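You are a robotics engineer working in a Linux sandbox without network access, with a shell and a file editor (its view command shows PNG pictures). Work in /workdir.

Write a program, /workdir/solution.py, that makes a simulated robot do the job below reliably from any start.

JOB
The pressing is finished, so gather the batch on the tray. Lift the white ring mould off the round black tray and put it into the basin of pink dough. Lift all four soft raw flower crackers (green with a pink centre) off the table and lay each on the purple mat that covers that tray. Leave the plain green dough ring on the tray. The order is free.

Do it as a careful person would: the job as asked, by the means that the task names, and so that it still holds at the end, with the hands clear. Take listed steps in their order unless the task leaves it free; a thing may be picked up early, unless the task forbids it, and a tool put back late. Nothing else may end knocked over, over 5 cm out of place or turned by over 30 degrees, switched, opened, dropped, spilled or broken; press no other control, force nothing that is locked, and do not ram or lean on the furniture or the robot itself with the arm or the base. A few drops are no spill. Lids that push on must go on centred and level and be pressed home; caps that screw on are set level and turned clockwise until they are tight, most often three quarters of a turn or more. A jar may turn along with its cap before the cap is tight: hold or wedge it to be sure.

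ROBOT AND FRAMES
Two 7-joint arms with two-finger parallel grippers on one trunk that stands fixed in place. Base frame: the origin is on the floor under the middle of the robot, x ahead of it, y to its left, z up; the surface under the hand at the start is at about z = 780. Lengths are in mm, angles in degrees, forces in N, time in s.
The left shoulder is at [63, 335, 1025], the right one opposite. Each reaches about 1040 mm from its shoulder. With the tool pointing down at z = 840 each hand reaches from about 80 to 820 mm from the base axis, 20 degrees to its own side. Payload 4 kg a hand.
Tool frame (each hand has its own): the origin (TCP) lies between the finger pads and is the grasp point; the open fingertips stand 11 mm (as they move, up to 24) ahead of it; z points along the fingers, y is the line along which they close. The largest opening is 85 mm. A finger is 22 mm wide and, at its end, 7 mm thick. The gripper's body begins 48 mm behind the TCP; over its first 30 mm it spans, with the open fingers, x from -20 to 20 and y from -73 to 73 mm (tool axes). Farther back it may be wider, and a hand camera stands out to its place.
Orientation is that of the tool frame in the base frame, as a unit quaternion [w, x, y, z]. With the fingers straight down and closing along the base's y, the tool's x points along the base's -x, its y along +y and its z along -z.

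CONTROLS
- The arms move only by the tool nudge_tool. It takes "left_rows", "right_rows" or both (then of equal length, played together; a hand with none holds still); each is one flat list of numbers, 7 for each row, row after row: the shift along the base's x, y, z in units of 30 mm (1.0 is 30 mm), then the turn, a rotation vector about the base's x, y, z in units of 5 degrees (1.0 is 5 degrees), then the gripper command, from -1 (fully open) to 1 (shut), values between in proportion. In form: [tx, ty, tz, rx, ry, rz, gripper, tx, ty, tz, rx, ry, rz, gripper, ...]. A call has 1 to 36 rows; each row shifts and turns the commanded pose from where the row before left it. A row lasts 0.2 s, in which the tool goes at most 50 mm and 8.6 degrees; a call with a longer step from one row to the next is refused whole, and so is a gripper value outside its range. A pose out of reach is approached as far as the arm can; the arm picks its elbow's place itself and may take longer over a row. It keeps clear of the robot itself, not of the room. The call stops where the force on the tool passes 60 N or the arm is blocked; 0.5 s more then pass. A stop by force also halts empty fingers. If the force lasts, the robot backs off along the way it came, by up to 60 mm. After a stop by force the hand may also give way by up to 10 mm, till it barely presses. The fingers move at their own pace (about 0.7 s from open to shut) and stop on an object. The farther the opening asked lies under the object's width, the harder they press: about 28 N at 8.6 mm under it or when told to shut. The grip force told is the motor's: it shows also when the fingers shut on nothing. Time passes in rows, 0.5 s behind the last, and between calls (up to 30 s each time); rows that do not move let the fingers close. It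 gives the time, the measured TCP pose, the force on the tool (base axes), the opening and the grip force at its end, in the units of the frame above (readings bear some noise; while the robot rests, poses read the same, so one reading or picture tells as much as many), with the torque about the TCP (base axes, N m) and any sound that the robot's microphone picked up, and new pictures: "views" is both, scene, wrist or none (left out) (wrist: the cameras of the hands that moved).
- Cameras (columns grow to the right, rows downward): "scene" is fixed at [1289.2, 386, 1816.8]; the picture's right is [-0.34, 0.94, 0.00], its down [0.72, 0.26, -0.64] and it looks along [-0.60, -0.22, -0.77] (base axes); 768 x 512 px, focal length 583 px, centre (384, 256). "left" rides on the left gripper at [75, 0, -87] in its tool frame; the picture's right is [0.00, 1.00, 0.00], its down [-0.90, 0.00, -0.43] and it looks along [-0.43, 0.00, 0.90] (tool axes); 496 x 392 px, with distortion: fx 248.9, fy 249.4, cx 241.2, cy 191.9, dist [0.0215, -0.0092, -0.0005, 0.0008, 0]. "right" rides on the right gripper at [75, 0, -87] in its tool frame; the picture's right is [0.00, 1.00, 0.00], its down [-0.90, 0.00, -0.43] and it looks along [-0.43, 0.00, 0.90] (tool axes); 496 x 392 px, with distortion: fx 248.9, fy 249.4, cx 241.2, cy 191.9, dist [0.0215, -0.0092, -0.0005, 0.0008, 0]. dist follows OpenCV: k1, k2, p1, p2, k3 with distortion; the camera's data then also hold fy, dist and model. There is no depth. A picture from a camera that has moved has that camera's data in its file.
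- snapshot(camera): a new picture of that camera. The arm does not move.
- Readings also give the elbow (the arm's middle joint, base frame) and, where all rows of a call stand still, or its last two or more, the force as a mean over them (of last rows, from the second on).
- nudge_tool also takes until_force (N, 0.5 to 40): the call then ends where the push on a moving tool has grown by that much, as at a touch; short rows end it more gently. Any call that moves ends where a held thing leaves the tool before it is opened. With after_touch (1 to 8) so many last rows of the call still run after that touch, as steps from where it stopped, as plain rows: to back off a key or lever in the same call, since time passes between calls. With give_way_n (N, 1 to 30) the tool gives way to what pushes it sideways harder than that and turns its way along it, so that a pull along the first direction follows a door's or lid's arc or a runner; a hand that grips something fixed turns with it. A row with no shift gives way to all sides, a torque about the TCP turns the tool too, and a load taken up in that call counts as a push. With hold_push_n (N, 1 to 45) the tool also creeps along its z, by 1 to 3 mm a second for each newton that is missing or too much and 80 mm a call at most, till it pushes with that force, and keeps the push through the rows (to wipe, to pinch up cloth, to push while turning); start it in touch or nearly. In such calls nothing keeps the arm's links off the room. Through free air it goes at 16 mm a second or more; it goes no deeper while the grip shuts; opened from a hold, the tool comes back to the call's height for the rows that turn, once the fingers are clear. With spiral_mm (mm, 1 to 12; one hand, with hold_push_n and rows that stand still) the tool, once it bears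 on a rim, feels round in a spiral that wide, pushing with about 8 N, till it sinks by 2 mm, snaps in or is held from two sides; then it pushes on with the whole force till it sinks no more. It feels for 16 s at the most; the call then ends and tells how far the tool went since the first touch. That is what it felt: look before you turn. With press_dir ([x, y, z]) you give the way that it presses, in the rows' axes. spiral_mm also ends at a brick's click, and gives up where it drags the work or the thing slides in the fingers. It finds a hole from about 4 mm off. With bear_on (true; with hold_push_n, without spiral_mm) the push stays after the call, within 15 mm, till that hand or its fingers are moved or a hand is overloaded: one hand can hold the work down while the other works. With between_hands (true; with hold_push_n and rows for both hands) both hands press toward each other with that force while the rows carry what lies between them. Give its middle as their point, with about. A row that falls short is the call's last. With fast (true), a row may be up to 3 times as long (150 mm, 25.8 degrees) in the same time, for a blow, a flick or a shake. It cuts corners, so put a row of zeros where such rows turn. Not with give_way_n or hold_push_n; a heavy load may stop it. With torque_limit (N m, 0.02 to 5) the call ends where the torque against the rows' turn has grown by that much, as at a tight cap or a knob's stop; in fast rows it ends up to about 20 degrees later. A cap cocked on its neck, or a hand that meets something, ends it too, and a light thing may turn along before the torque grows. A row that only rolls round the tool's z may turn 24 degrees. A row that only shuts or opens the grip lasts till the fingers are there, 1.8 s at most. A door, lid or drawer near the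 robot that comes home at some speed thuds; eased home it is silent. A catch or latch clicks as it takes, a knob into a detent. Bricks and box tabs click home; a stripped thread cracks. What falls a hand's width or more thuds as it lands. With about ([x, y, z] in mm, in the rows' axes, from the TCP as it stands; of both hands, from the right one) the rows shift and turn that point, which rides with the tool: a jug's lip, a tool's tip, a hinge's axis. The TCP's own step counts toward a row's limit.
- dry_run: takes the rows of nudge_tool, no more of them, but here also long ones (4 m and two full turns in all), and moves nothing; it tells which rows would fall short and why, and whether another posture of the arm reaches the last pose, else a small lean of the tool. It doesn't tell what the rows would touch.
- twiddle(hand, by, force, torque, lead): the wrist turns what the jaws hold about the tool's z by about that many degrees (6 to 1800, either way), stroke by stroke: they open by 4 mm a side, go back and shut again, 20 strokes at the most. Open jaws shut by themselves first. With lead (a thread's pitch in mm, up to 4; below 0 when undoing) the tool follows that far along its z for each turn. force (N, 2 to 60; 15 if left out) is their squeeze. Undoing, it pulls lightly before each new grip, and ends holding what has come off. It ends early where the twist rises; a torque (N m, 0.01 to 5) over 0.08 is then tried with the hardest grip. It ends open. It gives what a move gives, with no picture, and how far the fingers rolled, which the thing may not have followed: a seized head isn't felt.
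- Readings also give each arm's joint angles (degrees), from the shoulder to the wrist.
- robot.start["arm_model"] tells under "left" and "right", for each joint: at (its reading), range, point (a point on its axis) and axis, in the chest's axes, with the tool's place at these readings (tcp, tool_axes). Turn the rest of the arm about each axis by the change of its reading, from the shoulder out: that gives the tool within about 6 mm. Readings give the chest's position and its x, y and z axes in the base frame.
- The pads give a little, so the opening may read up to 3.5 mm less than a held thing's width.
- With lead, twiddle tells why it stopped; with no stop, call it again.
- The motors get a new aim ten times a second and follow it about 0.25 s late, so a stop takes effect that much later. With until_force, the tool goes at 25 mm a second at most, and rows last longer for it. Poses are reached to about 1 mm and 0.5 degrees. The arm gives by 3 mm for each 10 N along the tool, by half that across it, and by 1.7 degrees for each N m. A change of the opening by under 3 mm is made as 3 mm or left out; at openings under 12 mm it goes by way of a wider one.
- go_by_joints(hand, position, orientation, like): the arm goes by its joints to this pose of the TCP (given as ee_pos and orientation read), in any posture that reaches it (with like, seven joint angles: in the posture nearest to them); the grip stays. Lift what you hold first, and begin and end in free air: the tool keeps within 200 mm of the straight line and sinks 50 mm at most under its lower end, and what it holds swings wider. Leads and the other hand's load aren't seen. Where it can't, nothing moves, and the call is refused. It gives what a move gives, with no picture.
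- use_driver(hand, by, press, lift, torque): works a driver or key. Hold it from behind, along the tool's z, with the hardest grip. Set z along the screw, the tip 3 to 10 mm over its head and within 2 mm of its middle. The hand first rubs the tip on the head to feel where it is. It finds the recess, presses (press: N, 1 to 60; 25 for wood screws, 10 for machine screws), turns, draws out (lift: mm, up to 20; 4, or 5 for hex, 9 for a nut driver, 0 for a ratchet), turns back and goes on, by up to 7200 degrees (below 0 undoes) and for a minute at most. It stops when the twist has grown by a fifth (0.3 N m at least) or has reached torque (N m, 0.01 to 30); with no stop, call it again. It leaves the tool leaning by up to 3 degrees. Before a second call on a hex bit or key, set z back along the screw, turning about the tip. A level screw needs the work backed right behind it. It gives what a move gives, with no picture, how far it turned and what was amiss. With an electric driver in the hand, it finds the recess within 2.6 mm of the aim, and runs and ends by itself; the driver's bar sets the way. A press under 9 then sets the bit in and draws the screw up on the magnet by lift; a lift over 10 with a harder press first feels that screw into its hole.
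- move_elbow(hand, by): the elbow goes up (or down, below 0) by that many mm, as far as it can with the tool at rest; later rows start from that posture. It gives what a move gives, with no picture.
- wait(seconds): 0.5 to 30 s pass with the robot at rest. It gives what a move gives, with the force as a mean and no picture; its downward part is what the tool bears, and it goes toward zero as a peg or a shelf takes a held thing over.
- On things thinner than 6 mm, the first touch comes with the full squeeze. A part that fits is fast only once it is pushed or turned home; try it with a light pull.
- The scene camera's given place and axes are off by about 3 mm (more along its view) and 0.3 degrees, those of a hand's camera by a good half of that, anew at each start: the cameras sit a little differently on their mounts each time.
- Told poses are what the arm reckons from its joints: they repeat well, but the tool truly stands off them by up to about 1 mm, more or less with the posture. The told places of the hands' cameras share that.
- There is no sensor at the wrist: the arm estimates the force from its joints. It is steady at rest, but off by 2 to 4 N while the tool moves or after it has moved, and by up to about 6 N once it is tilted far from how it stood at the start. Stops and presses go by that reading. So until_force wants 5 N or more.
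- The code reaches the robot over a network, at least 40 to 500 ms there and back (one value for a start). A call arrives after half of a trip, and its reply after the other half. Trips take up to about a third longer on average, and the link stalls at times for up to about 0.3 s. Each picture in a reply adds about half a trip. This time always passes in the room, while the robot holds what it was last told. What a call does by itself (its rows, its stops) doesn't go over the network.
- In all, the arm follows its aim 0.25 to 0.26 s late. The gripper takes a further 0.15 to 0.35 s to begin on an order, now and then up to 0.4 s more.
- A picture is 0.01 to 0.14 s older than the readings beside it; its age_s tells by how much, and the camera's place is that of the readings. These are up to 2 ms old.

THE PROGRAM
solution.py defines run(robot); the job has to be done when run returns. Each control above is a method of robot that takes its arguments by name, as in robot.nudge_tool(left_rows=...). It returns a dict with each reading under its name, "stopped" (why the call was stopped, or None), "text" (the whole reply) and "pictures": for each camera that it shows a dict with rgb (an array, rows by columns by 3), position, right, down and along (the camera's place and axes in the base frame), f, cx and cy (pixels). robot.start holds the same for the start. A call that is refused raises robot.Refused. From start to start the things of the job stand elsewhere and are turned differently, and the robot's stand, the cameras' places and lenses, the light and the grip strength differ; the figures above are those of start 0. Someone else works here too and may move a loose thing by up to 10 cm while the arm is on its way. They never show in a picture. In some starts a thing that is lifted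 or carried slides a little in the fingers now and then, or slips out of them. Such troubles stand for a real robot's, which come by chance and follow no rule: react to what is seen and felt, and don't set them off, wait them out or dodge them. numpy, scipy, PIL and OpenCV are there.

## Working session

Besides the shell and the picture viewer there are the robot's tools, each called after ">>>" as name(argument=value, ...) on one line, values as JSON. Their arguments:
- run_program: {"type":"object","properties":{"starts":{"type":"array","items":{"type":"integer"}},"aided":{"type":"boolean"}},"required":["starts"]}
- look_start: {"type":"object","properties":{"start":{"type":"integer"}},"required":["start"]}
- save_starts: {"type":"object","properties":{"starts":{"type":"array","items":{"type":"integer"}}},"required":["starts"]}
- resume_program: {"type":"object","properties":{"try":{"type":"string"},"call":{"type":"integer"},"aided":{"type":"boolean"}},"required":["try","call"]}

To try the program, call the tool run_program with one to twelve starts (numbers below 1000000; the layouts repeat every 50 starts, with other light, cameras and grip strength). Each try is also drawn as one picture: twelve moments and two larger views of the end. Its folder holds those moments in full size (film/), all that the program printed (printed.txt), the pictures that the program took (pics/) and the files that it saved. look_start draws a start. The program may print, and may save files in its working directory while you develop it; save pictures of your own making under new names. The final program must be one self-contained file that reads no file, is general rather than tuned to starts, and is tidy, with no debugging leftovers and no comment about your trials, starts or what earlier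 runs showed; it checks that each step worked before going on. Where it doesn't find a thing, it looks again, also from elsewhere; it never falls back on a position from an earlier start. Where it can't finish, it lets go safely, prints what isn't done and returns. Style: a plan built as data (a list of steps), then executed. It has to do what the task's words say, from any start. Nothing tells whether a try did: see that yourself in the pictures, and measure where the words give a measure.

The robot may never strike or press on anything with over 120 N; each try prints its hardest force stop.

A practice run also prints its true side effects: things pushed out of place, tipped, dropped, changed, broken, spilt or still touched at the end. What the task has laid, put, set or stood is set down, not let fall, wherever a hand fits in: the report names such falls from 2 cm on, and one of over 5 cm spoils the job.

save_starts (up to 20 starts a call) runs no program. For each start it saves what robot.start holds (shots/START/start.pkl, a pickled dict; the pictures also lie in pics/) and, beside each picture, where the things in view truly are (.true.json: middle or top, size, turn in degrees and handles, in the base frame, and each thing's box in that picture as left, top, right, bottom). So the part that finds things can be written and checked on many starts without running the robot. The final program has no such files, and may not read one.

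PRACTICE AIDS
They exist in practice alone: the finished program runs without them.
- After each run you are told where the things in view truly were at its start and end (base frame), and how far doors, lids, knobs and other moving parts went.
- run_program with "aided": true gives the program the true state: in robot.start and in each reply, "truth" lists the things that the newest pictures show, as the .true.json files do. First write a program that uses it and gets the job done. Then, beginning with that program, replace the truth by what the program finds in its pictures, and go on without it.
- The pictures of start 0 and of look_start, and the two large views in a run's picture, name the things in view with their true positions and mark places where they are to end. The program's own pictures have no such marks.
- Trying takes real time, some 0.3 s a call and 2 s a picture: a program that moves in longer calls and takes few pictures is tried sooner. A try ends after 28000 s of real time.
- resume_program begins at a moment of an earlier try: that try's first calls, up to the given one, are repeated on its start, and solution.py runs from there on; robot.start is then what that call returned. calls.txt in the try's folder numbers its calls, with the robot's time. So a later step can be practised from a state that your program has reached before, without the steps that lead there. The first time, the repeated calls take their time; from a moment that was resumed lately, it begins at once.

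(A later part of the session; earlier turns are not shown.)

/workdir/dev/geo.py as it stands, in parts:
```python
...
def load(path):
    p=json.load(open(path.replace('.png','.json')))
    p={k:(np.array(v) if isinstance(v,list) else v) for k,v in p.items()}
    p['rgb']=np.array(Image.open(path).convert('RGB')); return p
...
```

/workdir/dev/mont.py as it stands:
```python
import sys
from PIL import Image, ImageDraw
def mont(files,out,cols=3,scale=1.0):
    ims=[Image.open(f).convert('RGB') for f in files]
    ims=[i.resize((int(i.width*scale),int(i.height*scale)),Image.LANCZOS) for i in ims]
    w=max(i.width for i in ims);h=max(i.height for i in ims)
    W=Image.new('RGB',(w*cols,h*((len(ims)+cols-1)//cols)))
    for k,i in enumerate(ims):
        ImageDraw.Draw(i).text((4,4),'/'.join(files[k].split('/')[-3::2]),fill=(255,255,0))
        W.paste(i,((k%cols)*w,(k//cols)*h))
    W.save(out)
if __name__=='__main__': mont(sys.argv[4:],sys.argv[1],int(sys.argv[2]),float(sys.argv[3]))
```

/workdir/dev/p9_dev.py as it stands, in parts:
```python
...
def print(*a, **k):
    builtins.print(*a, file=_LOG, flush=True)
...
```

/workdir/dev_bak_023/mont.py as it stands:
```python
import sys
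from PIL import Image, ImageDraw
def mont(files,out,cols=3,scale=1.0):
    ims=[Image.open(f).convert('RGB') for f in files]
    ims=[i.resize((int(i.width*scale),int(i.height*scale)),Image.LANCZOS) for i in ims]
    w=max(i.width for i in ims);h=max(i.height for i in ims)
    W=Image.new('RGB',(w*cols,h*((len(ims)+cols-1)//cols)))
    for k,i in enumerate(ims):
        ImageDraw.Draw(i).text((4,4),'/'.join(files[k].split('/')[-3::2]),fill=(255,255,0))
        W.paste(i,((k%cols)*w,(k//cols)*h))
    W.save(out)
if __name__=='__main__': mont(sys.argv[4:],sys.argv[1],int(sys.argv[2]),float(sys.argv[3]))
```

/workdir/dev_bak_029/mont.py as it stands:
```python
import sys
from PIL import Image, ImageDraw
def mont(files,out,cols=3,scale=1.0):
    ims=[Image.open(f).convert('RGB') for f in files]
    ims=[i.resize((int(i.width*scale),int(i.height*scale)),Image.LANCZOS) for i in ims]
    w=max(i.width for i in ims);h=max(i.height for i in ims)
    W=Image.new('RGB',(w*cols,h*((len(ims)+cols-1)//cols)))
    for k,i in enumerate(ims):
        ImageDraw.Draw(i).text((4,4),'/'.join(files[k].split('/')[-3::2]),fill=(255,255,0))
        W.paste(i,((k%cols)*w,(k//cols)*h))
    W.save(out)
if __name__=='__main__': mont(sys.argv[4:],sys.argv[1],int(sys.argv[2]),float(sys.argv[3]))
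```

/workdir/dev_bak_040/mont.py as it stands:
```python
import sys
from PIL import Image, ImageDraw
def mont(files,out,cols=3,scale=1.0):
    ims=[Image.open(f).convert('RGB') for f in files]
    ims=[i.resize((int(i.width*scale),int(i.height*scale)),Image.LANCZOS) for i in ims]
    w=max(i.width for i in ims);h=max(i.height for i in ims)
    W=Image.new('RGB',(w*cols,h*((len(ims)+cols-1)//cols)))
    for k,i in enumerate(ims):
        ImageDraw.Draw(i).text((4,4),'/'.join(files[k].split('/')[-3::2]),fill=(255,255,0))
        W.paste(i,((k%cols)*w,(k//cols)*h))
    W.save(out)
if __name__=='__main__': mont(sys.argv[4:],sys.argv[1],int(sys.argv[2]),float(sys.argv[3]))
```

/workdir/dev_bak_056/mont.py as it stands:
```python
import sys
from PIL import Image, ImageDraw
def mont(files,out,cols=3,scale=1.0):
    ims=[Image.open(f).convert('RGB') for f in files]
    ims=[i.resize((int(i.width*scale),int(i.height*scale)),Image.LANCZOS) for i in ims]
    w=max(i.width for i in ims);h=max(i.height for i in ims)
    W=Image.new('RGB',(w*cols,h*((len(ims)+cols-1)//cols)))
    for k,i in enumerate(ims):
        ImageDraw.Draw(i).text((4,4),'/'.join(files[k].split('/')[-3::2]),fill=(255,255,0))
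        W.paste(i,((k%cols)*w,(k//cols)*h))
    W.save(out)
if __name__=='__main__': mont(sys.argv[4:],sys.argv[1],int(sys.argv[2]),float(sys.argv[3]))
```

View /workdir/v/last.png

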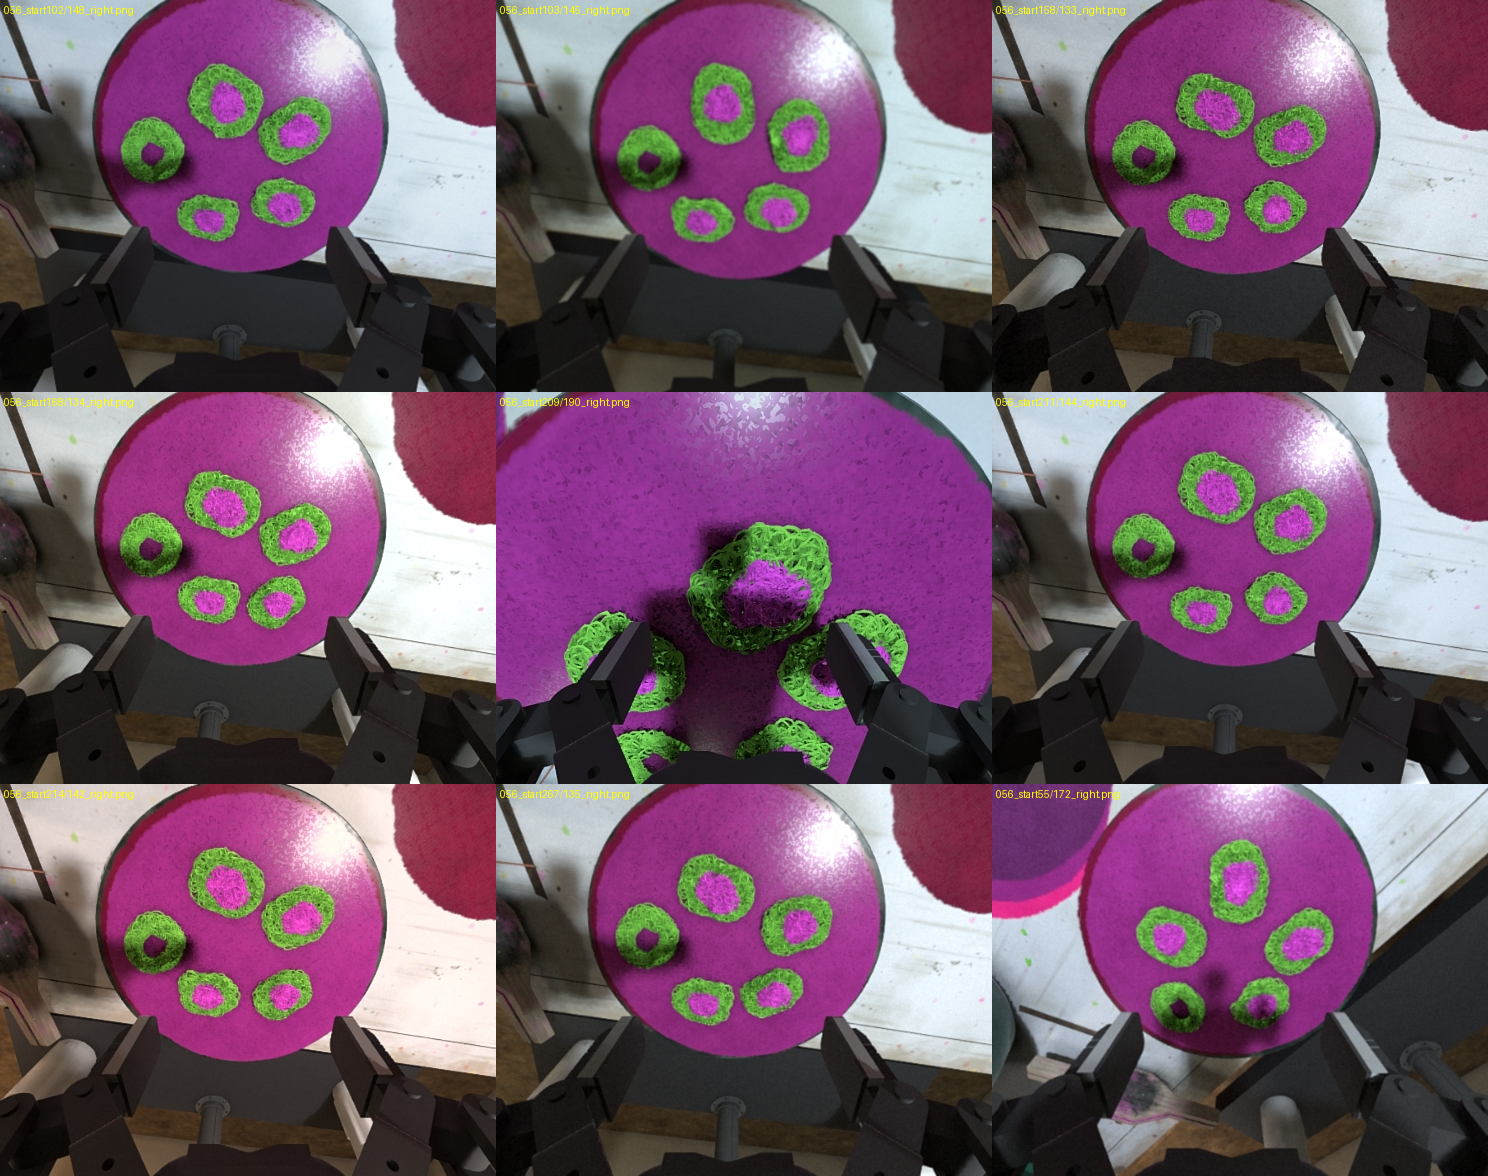

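>>> run_program(starts=[300,301,304,306,307,310,312,313,316,319], aided=false)

```text
start 300: the program ran to its end; ended at 375 s after 152 calls; force stops 0; side effects: none; picture: runs/057_start300/film.png
truly, at the start (base frame, mm): ring mould middle [484.0, 21.0, 842.0], turned 107.0 degrees; pink dough basin middle [784.0, 450.0, 863.0], turned -90.0 degrees; raw flower cracker middle [352.0, -335.0, 784.0]; round tray top top [449.0, 8.0, 832.0], turned -90.0 degrees; raw flower cracker middle [361.0, -449.0, 784.0]; raw flower cracker middle [485.0, -306.0, 785.0]; raw flower cracker middle [500.0, -449.0, 784.0]; net mat middle [439.0, 2.0, 835.0], its own corners [[301.0, 143.0, 835.0], [301.0, -135.0, 835.0], [561.0, -152.0, 835.0], [578.0, 141.0, 835.0]], 100% lying open; net mat middle [448.0, 8.0, 834.0], its own corners [[318.0, 157.0, 834.0], [296.0, -124.0, 834.0], [578.0, -142.0, 834.0], [583.0, 154.0, 834.0]], 100% lying open; net mat middle [453.0, 12.0, 833.0], its own corners [[311.0, 158.0, 833.0], [320.0, -144.0, 833.0], [595.0, -134.0, 833.0], [585.0, 166.0, 833.0]], 100% lying open; round footed tray middle [449.0, 8.0, 806.0], turned -90.0 degrees; green dough ring middle [436.0, 141.0, 839.0]
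truly, at the end (base frame, mm): ring mould middle [846.0, 494.0, 793.0], turned 107.0 degrees; pink dough basin middle [784.0, 450.0, 863.0], turned -90.0 degrees; raw flower cracker middle [511.0, 47.0, 842.0]; round tray top top [449.0, 8.0, 832.0], turned -90.0 degrees; raw flower cracker middle [499.0, -53.0, 840.0]; raw flower cracker middle [341.0, 46.0, 841.0]; raw flower cracker middle [392.0, -68.0, 841.0]; green dough paddle middle [366.0, 626.0, 932.0], turned 121.0 degrees; pink dough plunger middle [392.0, 409.0, 815.0], turned 16.0 degrees; pink dough press middle [388.0, 422.0, 813.0], turned 16.0 degrees; pink dough paddle middle [653.0, 437.0, 893.0], turned 30.0 degrees; green dough middle [486.0, 711.0, 844.0]; packing strap offcut middle [562.0, 336.0, 780.0], its own corners [[465.0, 319.0, 780.0], [459.0, 302.0, 780.0], [664.0, 355.0, 780.0], [660.0, 369.0, 780.0]], 100% lying open; green dough basin middle [476.0, 757.0, 863.0], turned -90.0 degrees; green dough plunger middle [548.0, 779.0, 935.0], turned 103.0 degrees; green dough ring middle [416.0, 140.0, 839.0]
Setback before cracker 2 lies on the mat: the cracker will not come off the finger

start 301: the program ran to its end; ended at 229 s after 111 calls; force stops 0; side effects: none; picture: runs/057_start301/film.png
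truly, at the start (base frame, mm): ring mould middle [341.0, -15.0, 844.0], turned -146.0 degrees; pink dough basin middle [734.0, 450.0, 863.0], turned -90.0 degrees; raw flower cracker middle [302.0, -335.0, 784.0]; round tray top top [399.0, 8.0, 832.0], turned -90.0 degrees; raw flower cracker middle [311.0, -449.0, 784.0]; raw flower cracker middle [435.0, -306.0, 785.0]; raw flower cracker middle [450.0, -449.0, 784.0]; net mat middle [390.0, 3.0, 835.0], its own corners [[250.0, 143.0, 835.0], [251.0, -134.0, 835.0], [512.0, -151.0, 835.0], [529.0, 142.0, 835.0]], 100% lying open; net mat middle [398.0, 8.0, 834.0], its own corners [[268.0, 157.0, 834.0], [246.0, -124.0, 834.0], [528.0, -142.0, 834.0], [533.0, 154.0, 834.0]], 100% lying open; net mat middle [403.0, 12.0, 833.0], its own corners [[261.0, 158.0, 833.0], [270.0, -144.0, 833.0], [545.0, -134.0, 833.0], [535.0, 166.0, 833.0]], 100% lying open; green dough ring middle [386.0, 142.0, 839.0]; round footed tray middle [399.0, 8.0, 806.0], turned -90.0 degrees
truly, at the end (base frame, mm): ring mould middle [797.0, 494.0, 793.0], turned -148.0 degrees; pink dough basin middle [734.0, 450.0, 863.0], turned -90.0 degrees; raw flower cracker middle [455.0, -59.0, 841.0]; round tray top top [399.0, 8.0, 832.0], turned -90.0 degrees; raw flower cracker middle [466.0, 54.0, 840.0]; raw flower cracker middle [309.0, 50.0, 841.0]; raw flower cracker middle [343.0, -71.0, 840.0]; green dough paddle middle [316.0, 626.0, 932.0], turned 121.0 degrees; pink dough plunger middle [342.0, 409.0, 815.0], turned 16.0 degrees; pink dough press middle [338.0, 422.0, 813.0], turned 16.0 degrees; pink dough paddle middle [603.0, 437.0, 893.0], turned 30.0 degrees; green dough middle [436.0, 711.0, 844.0]; green dough plunger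 middle [498.0, 779.0, 935.0], turned 103.0 degrees; green dough basin middle [426.0, 757.0, 863.0], turned -90.0 degrees; pink dough middle [674.0, 434.0, 806.0]; green dough ring middle [387.0, 141.0, 839.0]

start 304: the program ran to its end; ended at 239 s after 123 calls; force stops 0; side effects: none; picture: runs/057_start304/film.png
truly, at the start (base frame, mm): ring mould middle [244.0, 35.0, 842.0], turned 169.0 degrees; pink dough basin middle [684.0, 500.0, 863.0], turned -90.0 degrees; raw flower cracker middle [252.0, -285.0, 784.0]; round tray top top [349.0, 58.0, 832.0], turned -90.0 degrees; raw flower cracker middle [261.0, -399.0, 784.0]; raw flower cracker middle [385.0, -256.0, 785.0]; raw flower cracker middle [400.0, -399.0, 784.0]; net mat middle [340.0, 53.0, 835.0], its own corners [[200.0, 193.0, 835.0], [202.0, -85.0, 835.0], [462.0, -101.0, 835.0], [479.0, 192.0, 835.0]], 100% lying open; net mat middle [348.0, 58.0, 834.0], its own corners [[218.0, 207.0, 834.0], [196.0, -74.0, 834.0], [478.0, -92.0, 834.0], [483.0, 204.0, 834.0]], 100% lying open; net mat middle [353.0, 62.0, 833.0], its own corners [[211.0, 208.0, 833.0], [220.0, -94.0, 833.0], [495.0, -84.0, 833.0], [485.0, 216.0, 833.0]], 100% lying open; round footed tray middle [349.0, 58.0, 806.0], turned -90.0 degrees; green dough ring middle [336.0, 192.0, 839.0]
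truly, at the end (base frame, mm): ring mould middle [742.0, 545.0, 793.0], turned 174.0 degrees; pink dough basin middle [684.0, 500.0, 863.0], turned -90.0 degrees; raw flower cracker middle [411.0, -23.0, 841.0]; round tray top top [349.0, 58.0, 832.0], turned -90.0 degrees; raw flower cracker middle [282.0, -22.0, 840.0]; raw flower cracker middle [281.0, 99.0, 841.0]; raw flower cracker middle [447.0, 94.0, 840.0]; pink dough paddle middle [553.0, 487.0, 893.0], turned 30.0 degrees; pink dough plunger middle [292.0, 459.0, 815.0], turned 16.0 degrees; pink dough press middle [288.0, 472.0, 813.0], turned 16.0 degrees; green dough paddle middle [266.0, 676.0, 932.0], turned 121.0 degrees; bamboo stick middle [399.0, 451.0, 782.0], turned -86.0 degrees; packing strap offcut middle [462.0, 386.0, 780.0], its own corners [[365.0, 369.0, 780.0], [359.0, 352.0, 780.0], [564.0, 405.0, 780.0], [560.0, 419.0, 780.0]], 100% lying open; pink dough middle [624.0, 484.0, 806.0]; green dough ring middle [332.0, 187.0, 839.0]; green dough middle [386.0, 761.0, 844.0]

start 306: the program ran to its end; ended at 226 s after 120 calls; force stops 0; side effects: none; picture: runs/057_start306/film.png
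truly, at the start (base frame, mm): ring mould middle [540.0, -31.0, 844.0], turned -5.0 degrees; pink dough basin middle [784.0, 500.0, 863.0], turned -90.0 degrees; raw flower cracker middle [352.0, -285.0, 784.0]; round tray top top [449.0, 58.0, 832.0], turned -90.0 degrees; raw flower cracker middle [361.0, -399.0, 784.0]; raw flower cracker middle [485.0, -256.0, 785.0]; raw flower cracker middle [500.0, -399.0, 784.0]; net mat middle [453.0, 62.0, 833.0], its own corners [[311.0, 208.0, 833.0], [320.0, -94.0, 833.0], [595.0, -84.0, 833.0], [585.0, 216.0, 833.0]], 100% lying open; net mat middle [448.0, 58.0, 834.0], its own corners [[318.0, 207.0, 834.0], [296.0, -74.0, 834.0], [578.0, -92.0, 834.0], [583.0, 204.0, 834.0]], 100% lying open; net mat middle [440.0, 53.0, 836.0], its own corners [[300.0, 193.0, 835.0], [302.0, -85.0, 835.0], [562.0, -101.0, 837.0], [579.0, 192.0, 835.0]], 100% lying open; round footed tray middle [449.0, 58.0, 806.0], turned -90.0 degrees; green dough ring middle [436.0, 192.0, 839.0]
truly, at the end (base frame, mm): ring mould middle [844.0, 543.0, 793.0], turned 8.0 degrees; pink dough basin middle [784.0, 500.0, 863.0], turned -90.0 degrees; raw flower cracker middle [528.0, 100.0, 841.0]; round tray top top [449.0, 58.0, 832.0], turned -90.0 degrees; raw flower cracker middle [491.0, -7.0, 841.0]; raw flower cracker middle [377.0, 103.0, 841.0]; raw flower cracker middle [393.0, -8.0, 840.0]; pink dough plunger middle [392.0, 459.0, 815.0], turned 16.0 degrees; pink dough press middle [388.0, 472.0, 813.0], turned 16.0 degrees; green dough paddle middle [366.0, 676.0, 932.0], turned 121.0 degrees; pink dough paddle middle [653.0, 487.0, 893.0], turned 30.0 degrees; bamboo stick middle [499.0, 451.0, 782.0], turned -86.0 degrees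; packing strap offcut middle [562.0, 386.0, 780.0], its own corners [[465.0, 369.0, 780.0], [459.0, 352.0, 780.0], [664.0, 405.0, 780.0], [660.0, 419.0, 780.0]], 100% lying open; green dough ring middle [438.0, 187.0, 839.0]; green dough middle [486.0, 761.0, 844.0]

start 307: the program ran to its end; ended at 226 s after 108 calls; force stops 0; side effects: none; picture: runs/057_start307/film.png
truly, at the start (base frame, mm): ring mould middle [331.0, 29.0, 842.0], turned 68.0 degrees; pink dough basin middle [733.0, 500.0, 863.0], turned -90.0 degrees; raw flower cracker middle [302.0, -285.0, 784.0]; round tray top top [399.0, 58.0, 832.0], turned -90.0 degrees; raw flower cracker middle [311.0, -399.0, 784.0]; raw flower cracker middle [435.0, -256.0, 785.0]; raw flower cracker middle [450.0, -399.0, 784.0]; net mat middle [390.0, 53.0, 835.0], its own corners [[250.0, 192.0, 835.0], [252.0, -84.0, 835.0], [512.0, -101.0, 835.0], [529.0, 192.0, 835.0]], 100% lying open; net mat middle [398.0, 58.0, 834.0], its own corners [[268.0, 207.0, 834.0], [246.0, -74.0, 834.0], [528.0, -92.0, 834.0], [533.0, 204.0, 834.0]], 100% lying open; net mat middle [403.0, 62.0, 833.0], its own corners [[261.0, 208.0, 833.0], [270.0, -94.0, 833.0], [545.0, -84.0, 833.0], [535.0, 216.0, 833.0]], 100% lying open; round footed tray middle [399.0, 58.0, 806.0], turned -90.0 degrees; green dough ring middle [386.0, 192.0, 839.0]
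truly, at the end (base frame, mm): ring mould middle [796.0, 545.0, 793.0], turned 72.0 degrees; pink dough basin middle [733.0, 500.0, 863.0], turned -90.0 degrees; raw flower cracker middle [337.0, -14.0, 840.0]; round tray top top [399.0, 58.0, 832.0], turned -90.0 degrees; raw flower cracker middle [454.0, -8.0, 840.0]; raw flower cracker middle [327.0, 98.0, 841.0]; raw flower cracker middle [476.0, 96.0, 841.0]; pink dough plunger middle [342.0, 459.0, 815.0], turned 16.0 degrees; pink dough press middle [338.0, 473.0, 813.0], turned 16.0 degrees; green dough paddle middle [316.0, 676.0, 932.0], turned 121.0 degrees; pink dough paddle middle [603.0, 487.0, 893.0], turned 30.0 degrees; green dough ring middle [385.0, 190.0, 839.0]; pink dough middle [674.0, 484.0, 806.0]; green dough middle [436.0, 761.0, 844.0]; green dough plunger middle [497.0, 829.0, 935.0], turned 103.0 degrees; green dough basin middle [426.0, 807.0, 863.0], turned -90.0 degrees

start 310: the program ran to its end; ended at 206 s after 105 calls; force stops 0; side effects: none; picture: runs/057_start310/film.png
truly, at the start (base frame, mm): ring mould middle [437.0, -82.0, 843.0], turned -90.0 degrees; pink dough basin middle [784.0, 400.0, 863.0], turned -90.0 degrees; raw flower cracker middle [352.0, -385.0, 784.0]; round tray top top [449.0, -42.0, 832.0], turned -90.0 degrees; raw flower cracker middle [361.0, -499.0, 784.0]; raw flower cracker middle [485.0, -356.0, 785.0]; raw flower cracker middle [500.0, -499.0, 784.0]; green dough ring middle [436.0, 92.0, 839.0]; net mat middle [440.0, -47.0, 836.0], its own corners [[300.0, 93.0, 835.0], [303.0, -184.0, 835.0], [561.0, -200.0, 835.0], [579.0, 91.0, 835.0]], 100% lying open; net mat middle [448.0, -42.0, 834.0], its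 own corners [[318.0, 107.0, 834.0], [296.0, -174.0, 834.0], [578.0, -192.0, 834.0], [583.0, 104.0, 834.0]], 100% lying open; net mat middle [453.0, -38.0, 833.0], its own corners [[311.0, 108.0, 833.0], [320.0, -194.0, 833.0], [595.0, -184.0, 833.0], [585.0, 116.0, 833.0]], 100% lying open; round footed tray middle [449.0, -42.0, 806.0], turned -90.0 degrees
truly, at the end (base frame, mm): ring mould middle [844.0, 441.0, 793.0], turned -91.0 degrees; pink dough basin middle [784.0, 400.0, 863.0], turned -90.0 degrees; raw flower cracker middle [529.0, -7.0, 841.0]; round tray top top [449.0, -42.0, 832.0], turned -90.0 degrees; raw flower cracker middle [496.0, -110.0, 841.0]; raw flower cracker middle [373.0, 0.0, 841.0]; raw flower cracker middle [385.0, -113.0, 841.0]; green dough paddle middle [366.0, 576.0, 932.0], turned 121.0 degrees; pink dough press middle [388.0, 372.0, 813.0], turned 16.0 degrees; pink dough plunger middle [392.0, 359.0, 815.0], turned 16.0 degrees; pink dough paddle middle [653.0, 387.0, 893.0], turned 30.0 degrees; green dough middle [486.0, 661.0, 844.0]; green dough basin middle [476.0, 707.0, 863.0], turned -90.0 degrees; green dough plunger middle [548.0, 729.0, 935.0], turned 103.0 degrees; green dough press middle [377.0, 793.0, 909.0], turned 49.0 degrees; packing strap offcut middle [562.0, 286.0, 780.0], its own corners [[465.0, 269.0, 780.0], [459.0, 252.0, 780.0], [664.0, 305.0, 780.0], [660.0, 319.0, 780.0]], 100% lying open

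start 312: the program ran to its end; ended at 332 s after 159 calls; force stops 0; side effects: none; picture: runs/057_start312/film.png
truly, at the start (base frame, mm): ring mould middle [458.0, 11.0, 842.0], turned -94.0 degrees; pink dough basin middle [733.0, 500.0, 863.0], turned -90.0 degrees; raw flower cracker middle [302.0, -285.0, 784.0]; round tray top top [399.0, 58.0, 832.0], turned -90.0 degrees; raw flower cracker middle [311.0, -399.0, 784.0]; raw flower cracker middle [435.0, -256.0, 785.0]; raw flower cracker middle [450.0, -399.0, 784.0]; net mat middle [398.0, 58.0, 834.0], its own corners [[268.0, 207.0, 834.0], [246.0, -74.0, 834.0], [528.0, -92.0, 834.0], [533.0, 204.0, 834.0]], 100% lying open; net mat middle [390.0, 53.0, 835.0], its own corners [[250.0, 193.0, 835.0], [252.0, -85.0, 835.0], [512.0, -100.0, 835.0], [529.0, 191.0, 835.0]], 100% lying open; net mat middle [403.0, 62.0, 833.0], its own corners [[261.0, 208.0, 833.0], [270.0, -94.0, 833.0], [545.0, -84.0, 833.0], [535.0, 216.0, 833.0]], 100% lying open; round footed tray middle [399.0, 58.0, 806.0], turned -90.0 degrees; green dough ring middle [386.0, 192.0, 839.0]
truly, at the end (base frame, mm): ring mould middle [799.0, 544.0, 793.0], turned -91.0 degrees; pink dough basin middle [733.0, 500.0, 863.0], turned -90.0 degrees; raw flower cracker middle [453.0, -20.0, 841.0]; round tray top top [399.0, 58.0, 832.0], turned -90.0 degrees; raw flower cracker middle [211.0, -415.0, 790.0]; raw flower cracker middle [314.0, 97.0, 841.0]; raw flower cracker middle [472.0, 95.0, 841.0]; pink dough plunger middle [342.0, 459.0, 815.0], turned 16.0 degrees; pink dough press middle [338.0, 473.0, 813.0], turned 16.0 degrees; green dough paddle middle [316.0, 676.0, 932.0], turned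 121.0 degrees; pink dough paddle middle [603.0, 487.0, 893.0], turned 30.0 degrees; bamboo stick middle [449.0, 451.0, 782.0], turned -86.0 degrees; packing strap offcut middle [512.0, 386.0, 780.0], its own corners [[415.0, 369.0, 780.0], [409.0, 352.0, 780.0], [614.0, 405.0, 780.0], [610.0, 419.0, 780.0]], 100% lying open; green dough ring middle [395.0, 185.0, 839.0]; pink dough middle [674.0, 484.0, 806.0]; green dough middle [436.0, 761.0, 844.0]
Setback before cracker 3 lies on the mat: stopped in row 4 (right hand): the held thing left the tool; the commanded pose is now the measured one
Setback before cracker 4 lies on the mat: the right hand cannot look at [ 210. -410.]
Setback before cracker 4 lies on the mat: the right hand cannot look at [ 208. -408.]
Setback before cracker 4 lies on the mat: the right hand cannot look at [ 208. -408.]
Setback before cracker 4 lies on the mat: the right hand cannot look at [ 212. -412.]
Setback before cracker 4 lies on the mat: the right hand cannot look at [ 208. -408.]
Setback before cracker 4 lies on the mat: the right hand cannot look at [ 208. -410.]
Not done: cracker 4 lies on the mat; no cracker is left on the table

start 313: the program ran to its end; ended at 220 s after 111 calls; force stops 0; side effects: none; picture: runs/057_start313/film.png
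truly, at the start (base frame, mm): ring mould middle [339.0, -122.0, 843.0], turned 83.0 degrees; pink dough basin middle [733.0, 400.0, 863.0], turned -90.0 degrees; raw flower cracker middle [302.0, -385.0, 784.0]; round tray top top [399.0, -42.0, 832.0], turned -90.0 degrees; raw flower cracker middle [311.0, -499.0, 784.0]; raw flower cracker middle [435.0, -356.0, 785.0]; raw flower cracker middle [450.0, -499.0, 784.0]; net mat middle [398.0, -42.0, 834.0], its own corners [[268.0, 107.0, 834.0], [246.0, -174.0, 834.0], [528.0, -192.0, 834.0], [533.0, 104.0, 834.0]], 100% lying open; net mat middle [390.0, -47.0, 835.0], its own corners [[250.0, 93.0, 835.0], [253.0, -185.0, 835.0], [512.0, -201.0, 835.0], [529.0, 92.0, 835.0]], 100% lying open; net mat middle [403.0, -38.0, 833.0], its own corners [[261.0, 108.0, 833.0], [270.0, -194.0, 833.0], [545.0, -184.0, 833.0], [535.0, 116.0, 833.0]], 100% lying open; round footed tray middle [399.0, -42.0, 806.0], turned -90.0 degrees; green dough ring middle [386.0, 92.0, 839.0]
truly, at the end (base frame, mm): ring mould middle [796.0, 443.0, 793.0], turned 79.0 degrees; pink dough basin middle [733.0, 400.0, 863.0], turned -90.0 degrees; raw flower cracker middle [338.0, -106.0, 840.0]; round tray top top [399.0, -42.0, 832.0], turned -90.0 degrees; raw flower cracker middle [454.0, -106.0, 840.0]; raw flower cracker middle [313.0, -4.0, 841.0]; raw flower cracker middle [483.0, 1.0, 841.0]; green dough paddle middle [316.0, 576.0, 932.0], turned 121.0 degrees; pink dough paddle middle [602.0, 387.0, 893.0], turned 30.0 degrees; pink dough press middle [338.0, 373.0, 813.0], turned 16.0 degrees; pink dough plunger middle [342.0, 359.0, 815.0], turned 16.0 degrees; green dough middle [436.0, 661.0, 844.0]; green dough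 plunger middle [497.0, 729.0, 935.0], turned 103.0 degrees; green dough basin middle [426.0, 707.0, 863.0], turned -90.0 degrees; green dough press middle [327.0, 793.0, 909.0], turned 49.0 degrees; pink dough middle [674.0, 384.0, 806.0]

start 316: the program ran to its end; ended at 242 s after 108 calls; force stops 0; side effects: none; picture: runs/057_start316/film.png
truly, at the start (base frame, mm): ring mould middle [449.0, -6.0, 844.0], turned 160.0 degrees; pink dough basin middle [734.0, 500.0, 863.0], turned -90.0 degrees; raw flower cracker middle [302.0, -285.0, 784.0]; round tray top top [399.0, 58.0, 832.0], turned -90.0 degrees; raw flower cracker middle [311.0, -399.0, 784.0]; raw flower cracker middle [435.0, -256.0, 785.0]; raw flower cracker middle [450.0, -399.0, 784.0]; net mat middle [390.0, 53.0, 835.0], its own corners [[250.0, 193.0, 835.0], [252.0, -85.0, 835.0], [512.0, -101.0, 835.0], [529.0, 192.0, 835.0]], 100% lying open; net mat middle [398.0, 58.0, 834.0], its own corners [[268.0, 207.0, 834.0], [246.0, -74.0, 834.0], [528.0, -92.0, 834.0], [533.0, 204.0, 834.0]], 100% lying open; net mat middle [403.0, 62.0, 833.0], its own corners [[261.0, 208.0, 833.0], [270.0, -94.0, 833.0], [545.0, -84.0, 833.0], [535.0, 216.0, 833.0]], 100% lying open; green dough ring middle [386.0, 192.0, 839.0]; round footed tray middle [399.0, 58.0, 806.0], turned -90.0 degrees
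truly, at the end (base frame, mm): ring mould middle [797.0, 548.0, 793.0], turned 161.0 degrees; pink dough basin middle [734.0, 500.0, 863.0], turned -90.0 degrees; raw flower cracker middle [447.0, -5.0, 841.0]; round tray top top [399.0, 58.0, 832.0], turned -90.0 degrees; raw flower cracker middle [474.0, 108.0, 841.0]; raw flower cracker middle [310.0, 101.0, 841.0]; raw flower cracker middle [343.0, -17.0, 841.0]; pink dough plunger middle [342.0, 459.0, 815.0], turned 16.0 degrees; pink dough press middle [338.0, 472.0, 813.0], turned 16.0 degrees; green dough paddle middle [316.0, 676.0, 932.0], turned 121.0 degrees; pink dough paddle middle [603.0, 487.0, 893.0], turned 30.0 degrees; bamboo stick middle [449.0, 451.0, 782.0], turned -86.0 degrees; packing strap offcut middle [512.0, 386.0, 780.0], its own corners [[415.0, 369.0, 780.0], [409.0, 352.0, 780.0], [614.0, 405.0, 780.0], [610.0, 419.0, 780.0]], 100% lying open; green dough ring middle [387.0, 191.0, 839.0]; pink dough middle [674.0, 484.0, 806.0]; green dough middle [436.0, 761.0, 844.0]

start 319: the program ran to its end; ended at 205 s after 108 calls; force stops 0; side effects: none; picture: runs/057_start319/film.png
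truly, at the start (base frame, mm): ring mould middle [372.0, -21.0, 843.0], turned -127.0 degrees; pink dough basin middle [734.0, 450.0, 863.0], turned -90.0 degrees; raw flower cracker middle [302.0, -335.0, 784.0]; round tray top top [399.0, 8.0, 832.0], turned -90.0 degrees; raw flower cracker middle [311.0, -449.0, 784.0]; raw flower cracker middle [435.0, -306.0, 785.0]; raw flower cracker middle [450.0, -449.0, 784.0]; net mat middle [403.0, 12.0, 833.0], its own corners [[261.0, 158.0, 833.0], [270.0, -144.0, 833.0], [545.0, -134.0, 833.0], [535.0, 166.0, 833.0]], 100% lying open; net mat middle [398.0, 8.0, 834.0], its own corners [[268.0, 157.0, 834.0], [246.0, -124.0, 834.0], [528.0, -142.0, 834.0], [533.0, 154.0, 834.0]], 100% lying open; net mat middle [390.0, 3.0, 835.0], its own corners [[250.0, 143.0, 835.0], [252.0, -135.0, 835.0], [513.0, -151.0, 835.0], [529.0, 142.0, 835.0]], 100% lying open; green dough ring middle [386.0, 142.0, 839.0]; round footed tray middle [399.0, 8.0, 806.0], turned -90.0 degrees
truly, at the end (base frame, mm): ring mould middle [795.0, 490.0, 793.0], turned -129.0 degrees; pink dough basin middle [734.0, 450.0, 863.0], turned -90.0 degrees; raw flower cracker middle [347.0, -65.0, 841.0]; round tray top top [399.0, 8.0, 832.0], turned -90.0 degrees; raw flower cracker middle [446.0, -58.0, 841.0]; raw flower cracker middle [318.0, 51.0, 841.0]; raw flower cracker middle [475.0, 46.0, 841.0]; green dough paddle middle [316.0, 626.0, 932.0], turned 121.0 degrees; pink dough plunger middle [342.0, 409.0, 815.0], turned 16.0 degrees; pink dough press middle [338.0, 422.0, 813.0], turned 16.0 degrees; pink dough paddle middle [603.0, 437.0, 893.0], turned 30.0 degrees; green dough middle [436.0, 711.0, 844.0]; green dough plunger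 middle [498.0, 779.0, 935.0], turned 103.0 degrees; green dough basin middle [426.0, 757.0, 863.0], turned -90.0 degrees; pink dough middle [674.0, 434.0, 806.0]; green dough ring middle [388.0, 139.0, 839.0]
```

View /workdir/runs/057_start312/film.png

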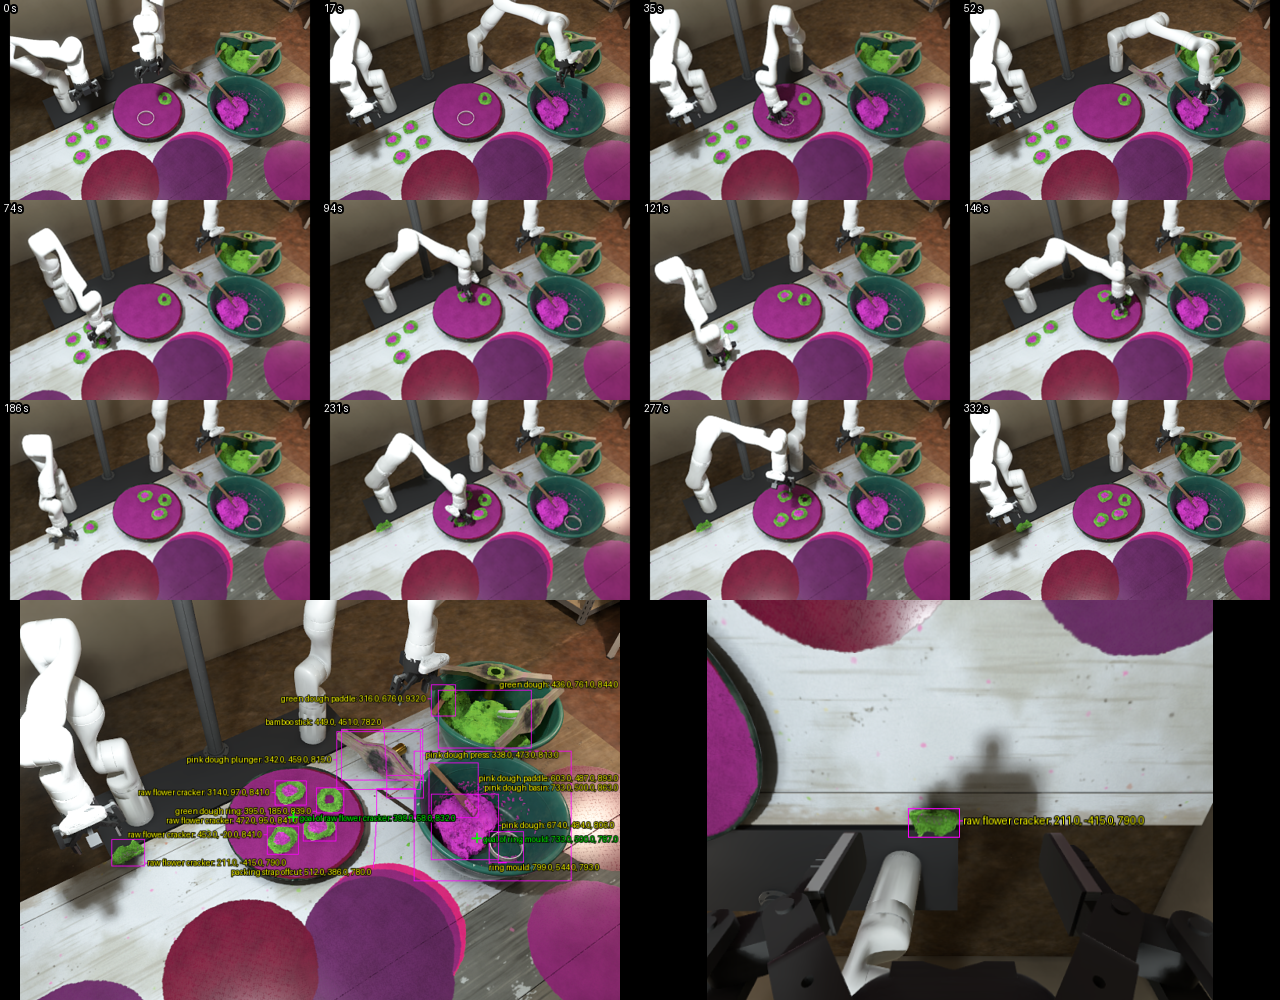

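```bash
cd /workdir; cut -c1-220 runs/057_start312/calls.txt | sed -n 68,125p; ls runs/057_start312/pics | grep png | tr '\n' ' '
```

```text
68 140.0 s nudge_tool
69 145.7 s nudge_tool
70 148.8 s nudge_tool
71 150.3 s nudge_tool
72 152.6 s nudge_tool
73 152.8 s dry_run
74 155.7 s nudge_tool
75 156.0 s dry_run
76 159.2 s nudge_tool
77 159.8 s dry_run
78 162.6 s nudge_tool
79 162.9 s dry_run
80 165.7 s nudge_tool
81 167.1 s nudge_tool
82 168.8 s nudge_tool
83 171.4 s nudge_tool
84 173.5 s nudge_tool
85 175.8 s nudge_tool
86 177.1 s nudge_tool
87 178.1 s nudge_tool
88 180.0 s nudge_tool
89 182.6 s nudge_tool
90 183.8 s nudge_tool
91 185.9 s nudge_tool
92 187.4 s nudge_tool
93 188.9 s nudge_tool
94 189.9 s go_by_joints
95 192.0 s nudge_tool
96 195.9 s go_by_joints
97 196.0 s dry_run
98 199.5 s nudge_tool
99 206.1 s go_by_joints
100 206.3 s dry_run
101 208.8 s nudge_tool
102 209.4 s dry_run
103 211.4 s nudge_tool
104 211.7 s dry_run
105 213.5 s nudge_tool
106 214.7 s nudge_tool
107 216.5 s nudge_tool
108 219.2 s nudge_tool
109 221.3 s nudge_tool
110 223.6 s nudge_tool
111 226.9 s nudge_tool
112 228.7 s nudge_tool
113 230.7 s nudge_tool
114 232.3 s nudge_tool
115 233.8 s nudge_tool
116 234.0 s dry_run
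117 236.1 s nudge_tool
118 236.4 s dry_run
119 239.6 s nudge_tool
120 240.9 s go_by_joints
121 244.7 s go_by_joints
122 244.8 s dry_run
123 248.5 s nudge_tool
124 252.3 s go_by_joints
125 252.4 s dry_run
000_left.png 000_right.png 000_scene.png 005_scene.png 006_left.png 007_scene.png 009_left.png 012_left.png 014_left.png 015_left.png 021_left.png 029_left.png 032_scene.png 039_left.png 042_scene.png 044_right.png 046_right.png 049_right.png 054_right.png 055_right.png 057_right.png 059_right.png 061_right.png 064_right.png 065_right.png 066_right.png 069_right.png 071_right.png 074_right.png 076_right.png 081_right.png 082_right.png 084_right.png 086_right.png 088_right.png 091_right.png 092_right.png 093_right.png 095_right.png 098_right.png 100_right.png 102_right.png 107_right.png 108_right.png 110_right.png 111_right.png 112_right.png 115_right.png 117_right.png 118_right.png 124_right.png 128_right.png 130_right.png 132_right.png 137_right.png 138_right.png 139_right.png 141_right.png 143_right.png 144_right.png 146_right.png 148_right.png 153_right.png 156_right.png 161_right.png 164_right.png 168_right.png 172_right.png 176_right.png 180_right.png 184_right.png 188_right.png 192_right.png 
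```

```bash
cd /workdir; P=runs/057_start312/pics; python3 dev/mont.py v/a.png 4 0.75 $(for n in 098 100 102 107 108 110 111 112 115 117 118 124; do echo $P/${n}_right.png; done); for n in 100 102 107 108 110 111 112 115 117 118; do python3 -c "
import json;d=json.load(open('$P/${n}_right.json'));print('$n',d['position'],d['right'],d['along'])"; done
```

```text
100 [408.9, -381.6, 957.9] [0.1721, -0.985, -0.0015] [-0.4298, -0.0738, -0.8999]
102 [368.8, -453.6, 902.5] [-0.764, -0.6452, 0.0029] [-0.2838, 0.3321, -0.8996]
107 [373.7, -451.7, 888.0] [-0.7654, -0.6434, 0.0035] [-0.28, 0.3283, -0.9021]
108 [372.5, -452.5, 968.8] [-0.7654, -0.6435, -0.0008] [-0.277, 0.3304, -0.9023]
110 [413.6, -331.2, 969.1] [-0.7662, -0.6426, 0.0065] [-0.279, 0.3236, -0.9041]
111 [413.5, -331.3, 968.9] [-0.7656, -0.6433, 0.0059] [-0.2792, 0.324, -0.9039]
112 [369.4, -456.7, 968.5] [-0.765, -0.6439, 0.0037] [-0.2787, 0.326, -0.9034]
115 [344.4, -476.1, 881.7] [-0.766, -0.6427, 0.0101] [-0.2844, 0.3247, -0.9021]
117 [344.4, -476.9, 904.0] [-0.766, -0.6428, 0.0065] [-0.2803, 0.3248, -0.9032]
118 [344.1, -476.5, 928.4] [-0.7658, -0.643, 0.0023] [-0.2759, 0.3255, -0.9043]
```

View /workdir/v/a.png

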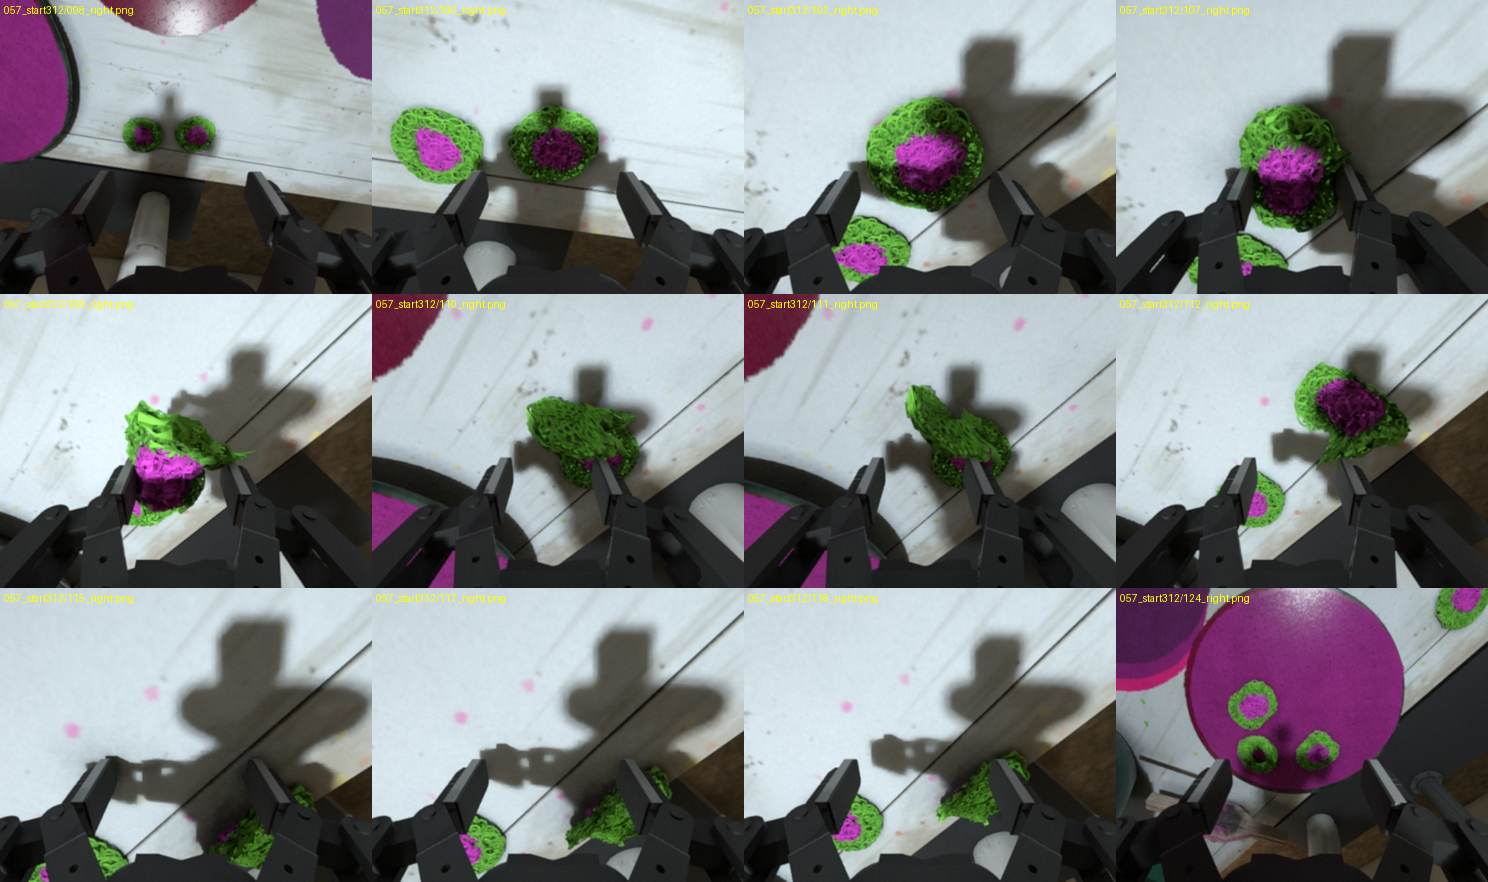

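```bash
cd /workdir; P=runs/057_start300/pics; ls $P | grep png | tr '\n' ' '; python3 dev/mont.py v/a.png 6 0.55 $(ls $P/*_right.png | sed -n 13,42p)
```

```text
000_left.png 000_right.png 000_scene.png 005_scene.png 006_left.png 007_scene.png 009_left.png 012_left.png 014_left.png 015_left.png 021_left.png 024_scene.png 032_left.png 034_scene.png 036_right.png 038_right.png 041_right.png 046_right.png 048_right.png 049_right.png 052_right.png 053_right.png 057_right.png 058_right.png 059_right.png 062_right.png 064_right.png 067_right.png 069_right.png 074_right.png 076_right.png 077_right.png 080_right.png 081_right.png 084_right.png 085_right.png 088_right.png 089_right.png 092_right.png 093_right.png 096_right.png 097_right.png 100_right.png 101_right.png 104_right.png 105_right.png 108_right.png 109_right.png 110_right.png 111_right.png 117_right.png 121_right.png 123_right.png 125_right.png 130_right.png 131_right.png 132_right.png 134_right.png 136_right.png 137_right.png 139_right.png 141_right.png 143_right.png 146_right.png 150_right.png 151_right.png 153_right.png 155_right.png 156_right.png 157_right.png 159_right.png 162_right.png 164_right.png 166_right.png 170_right.png 172_right.png 173_right.png 175_right.png 176_right.png 179_right.png 180_right.png 181_right.png 183_right.png 185_right.png 
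```

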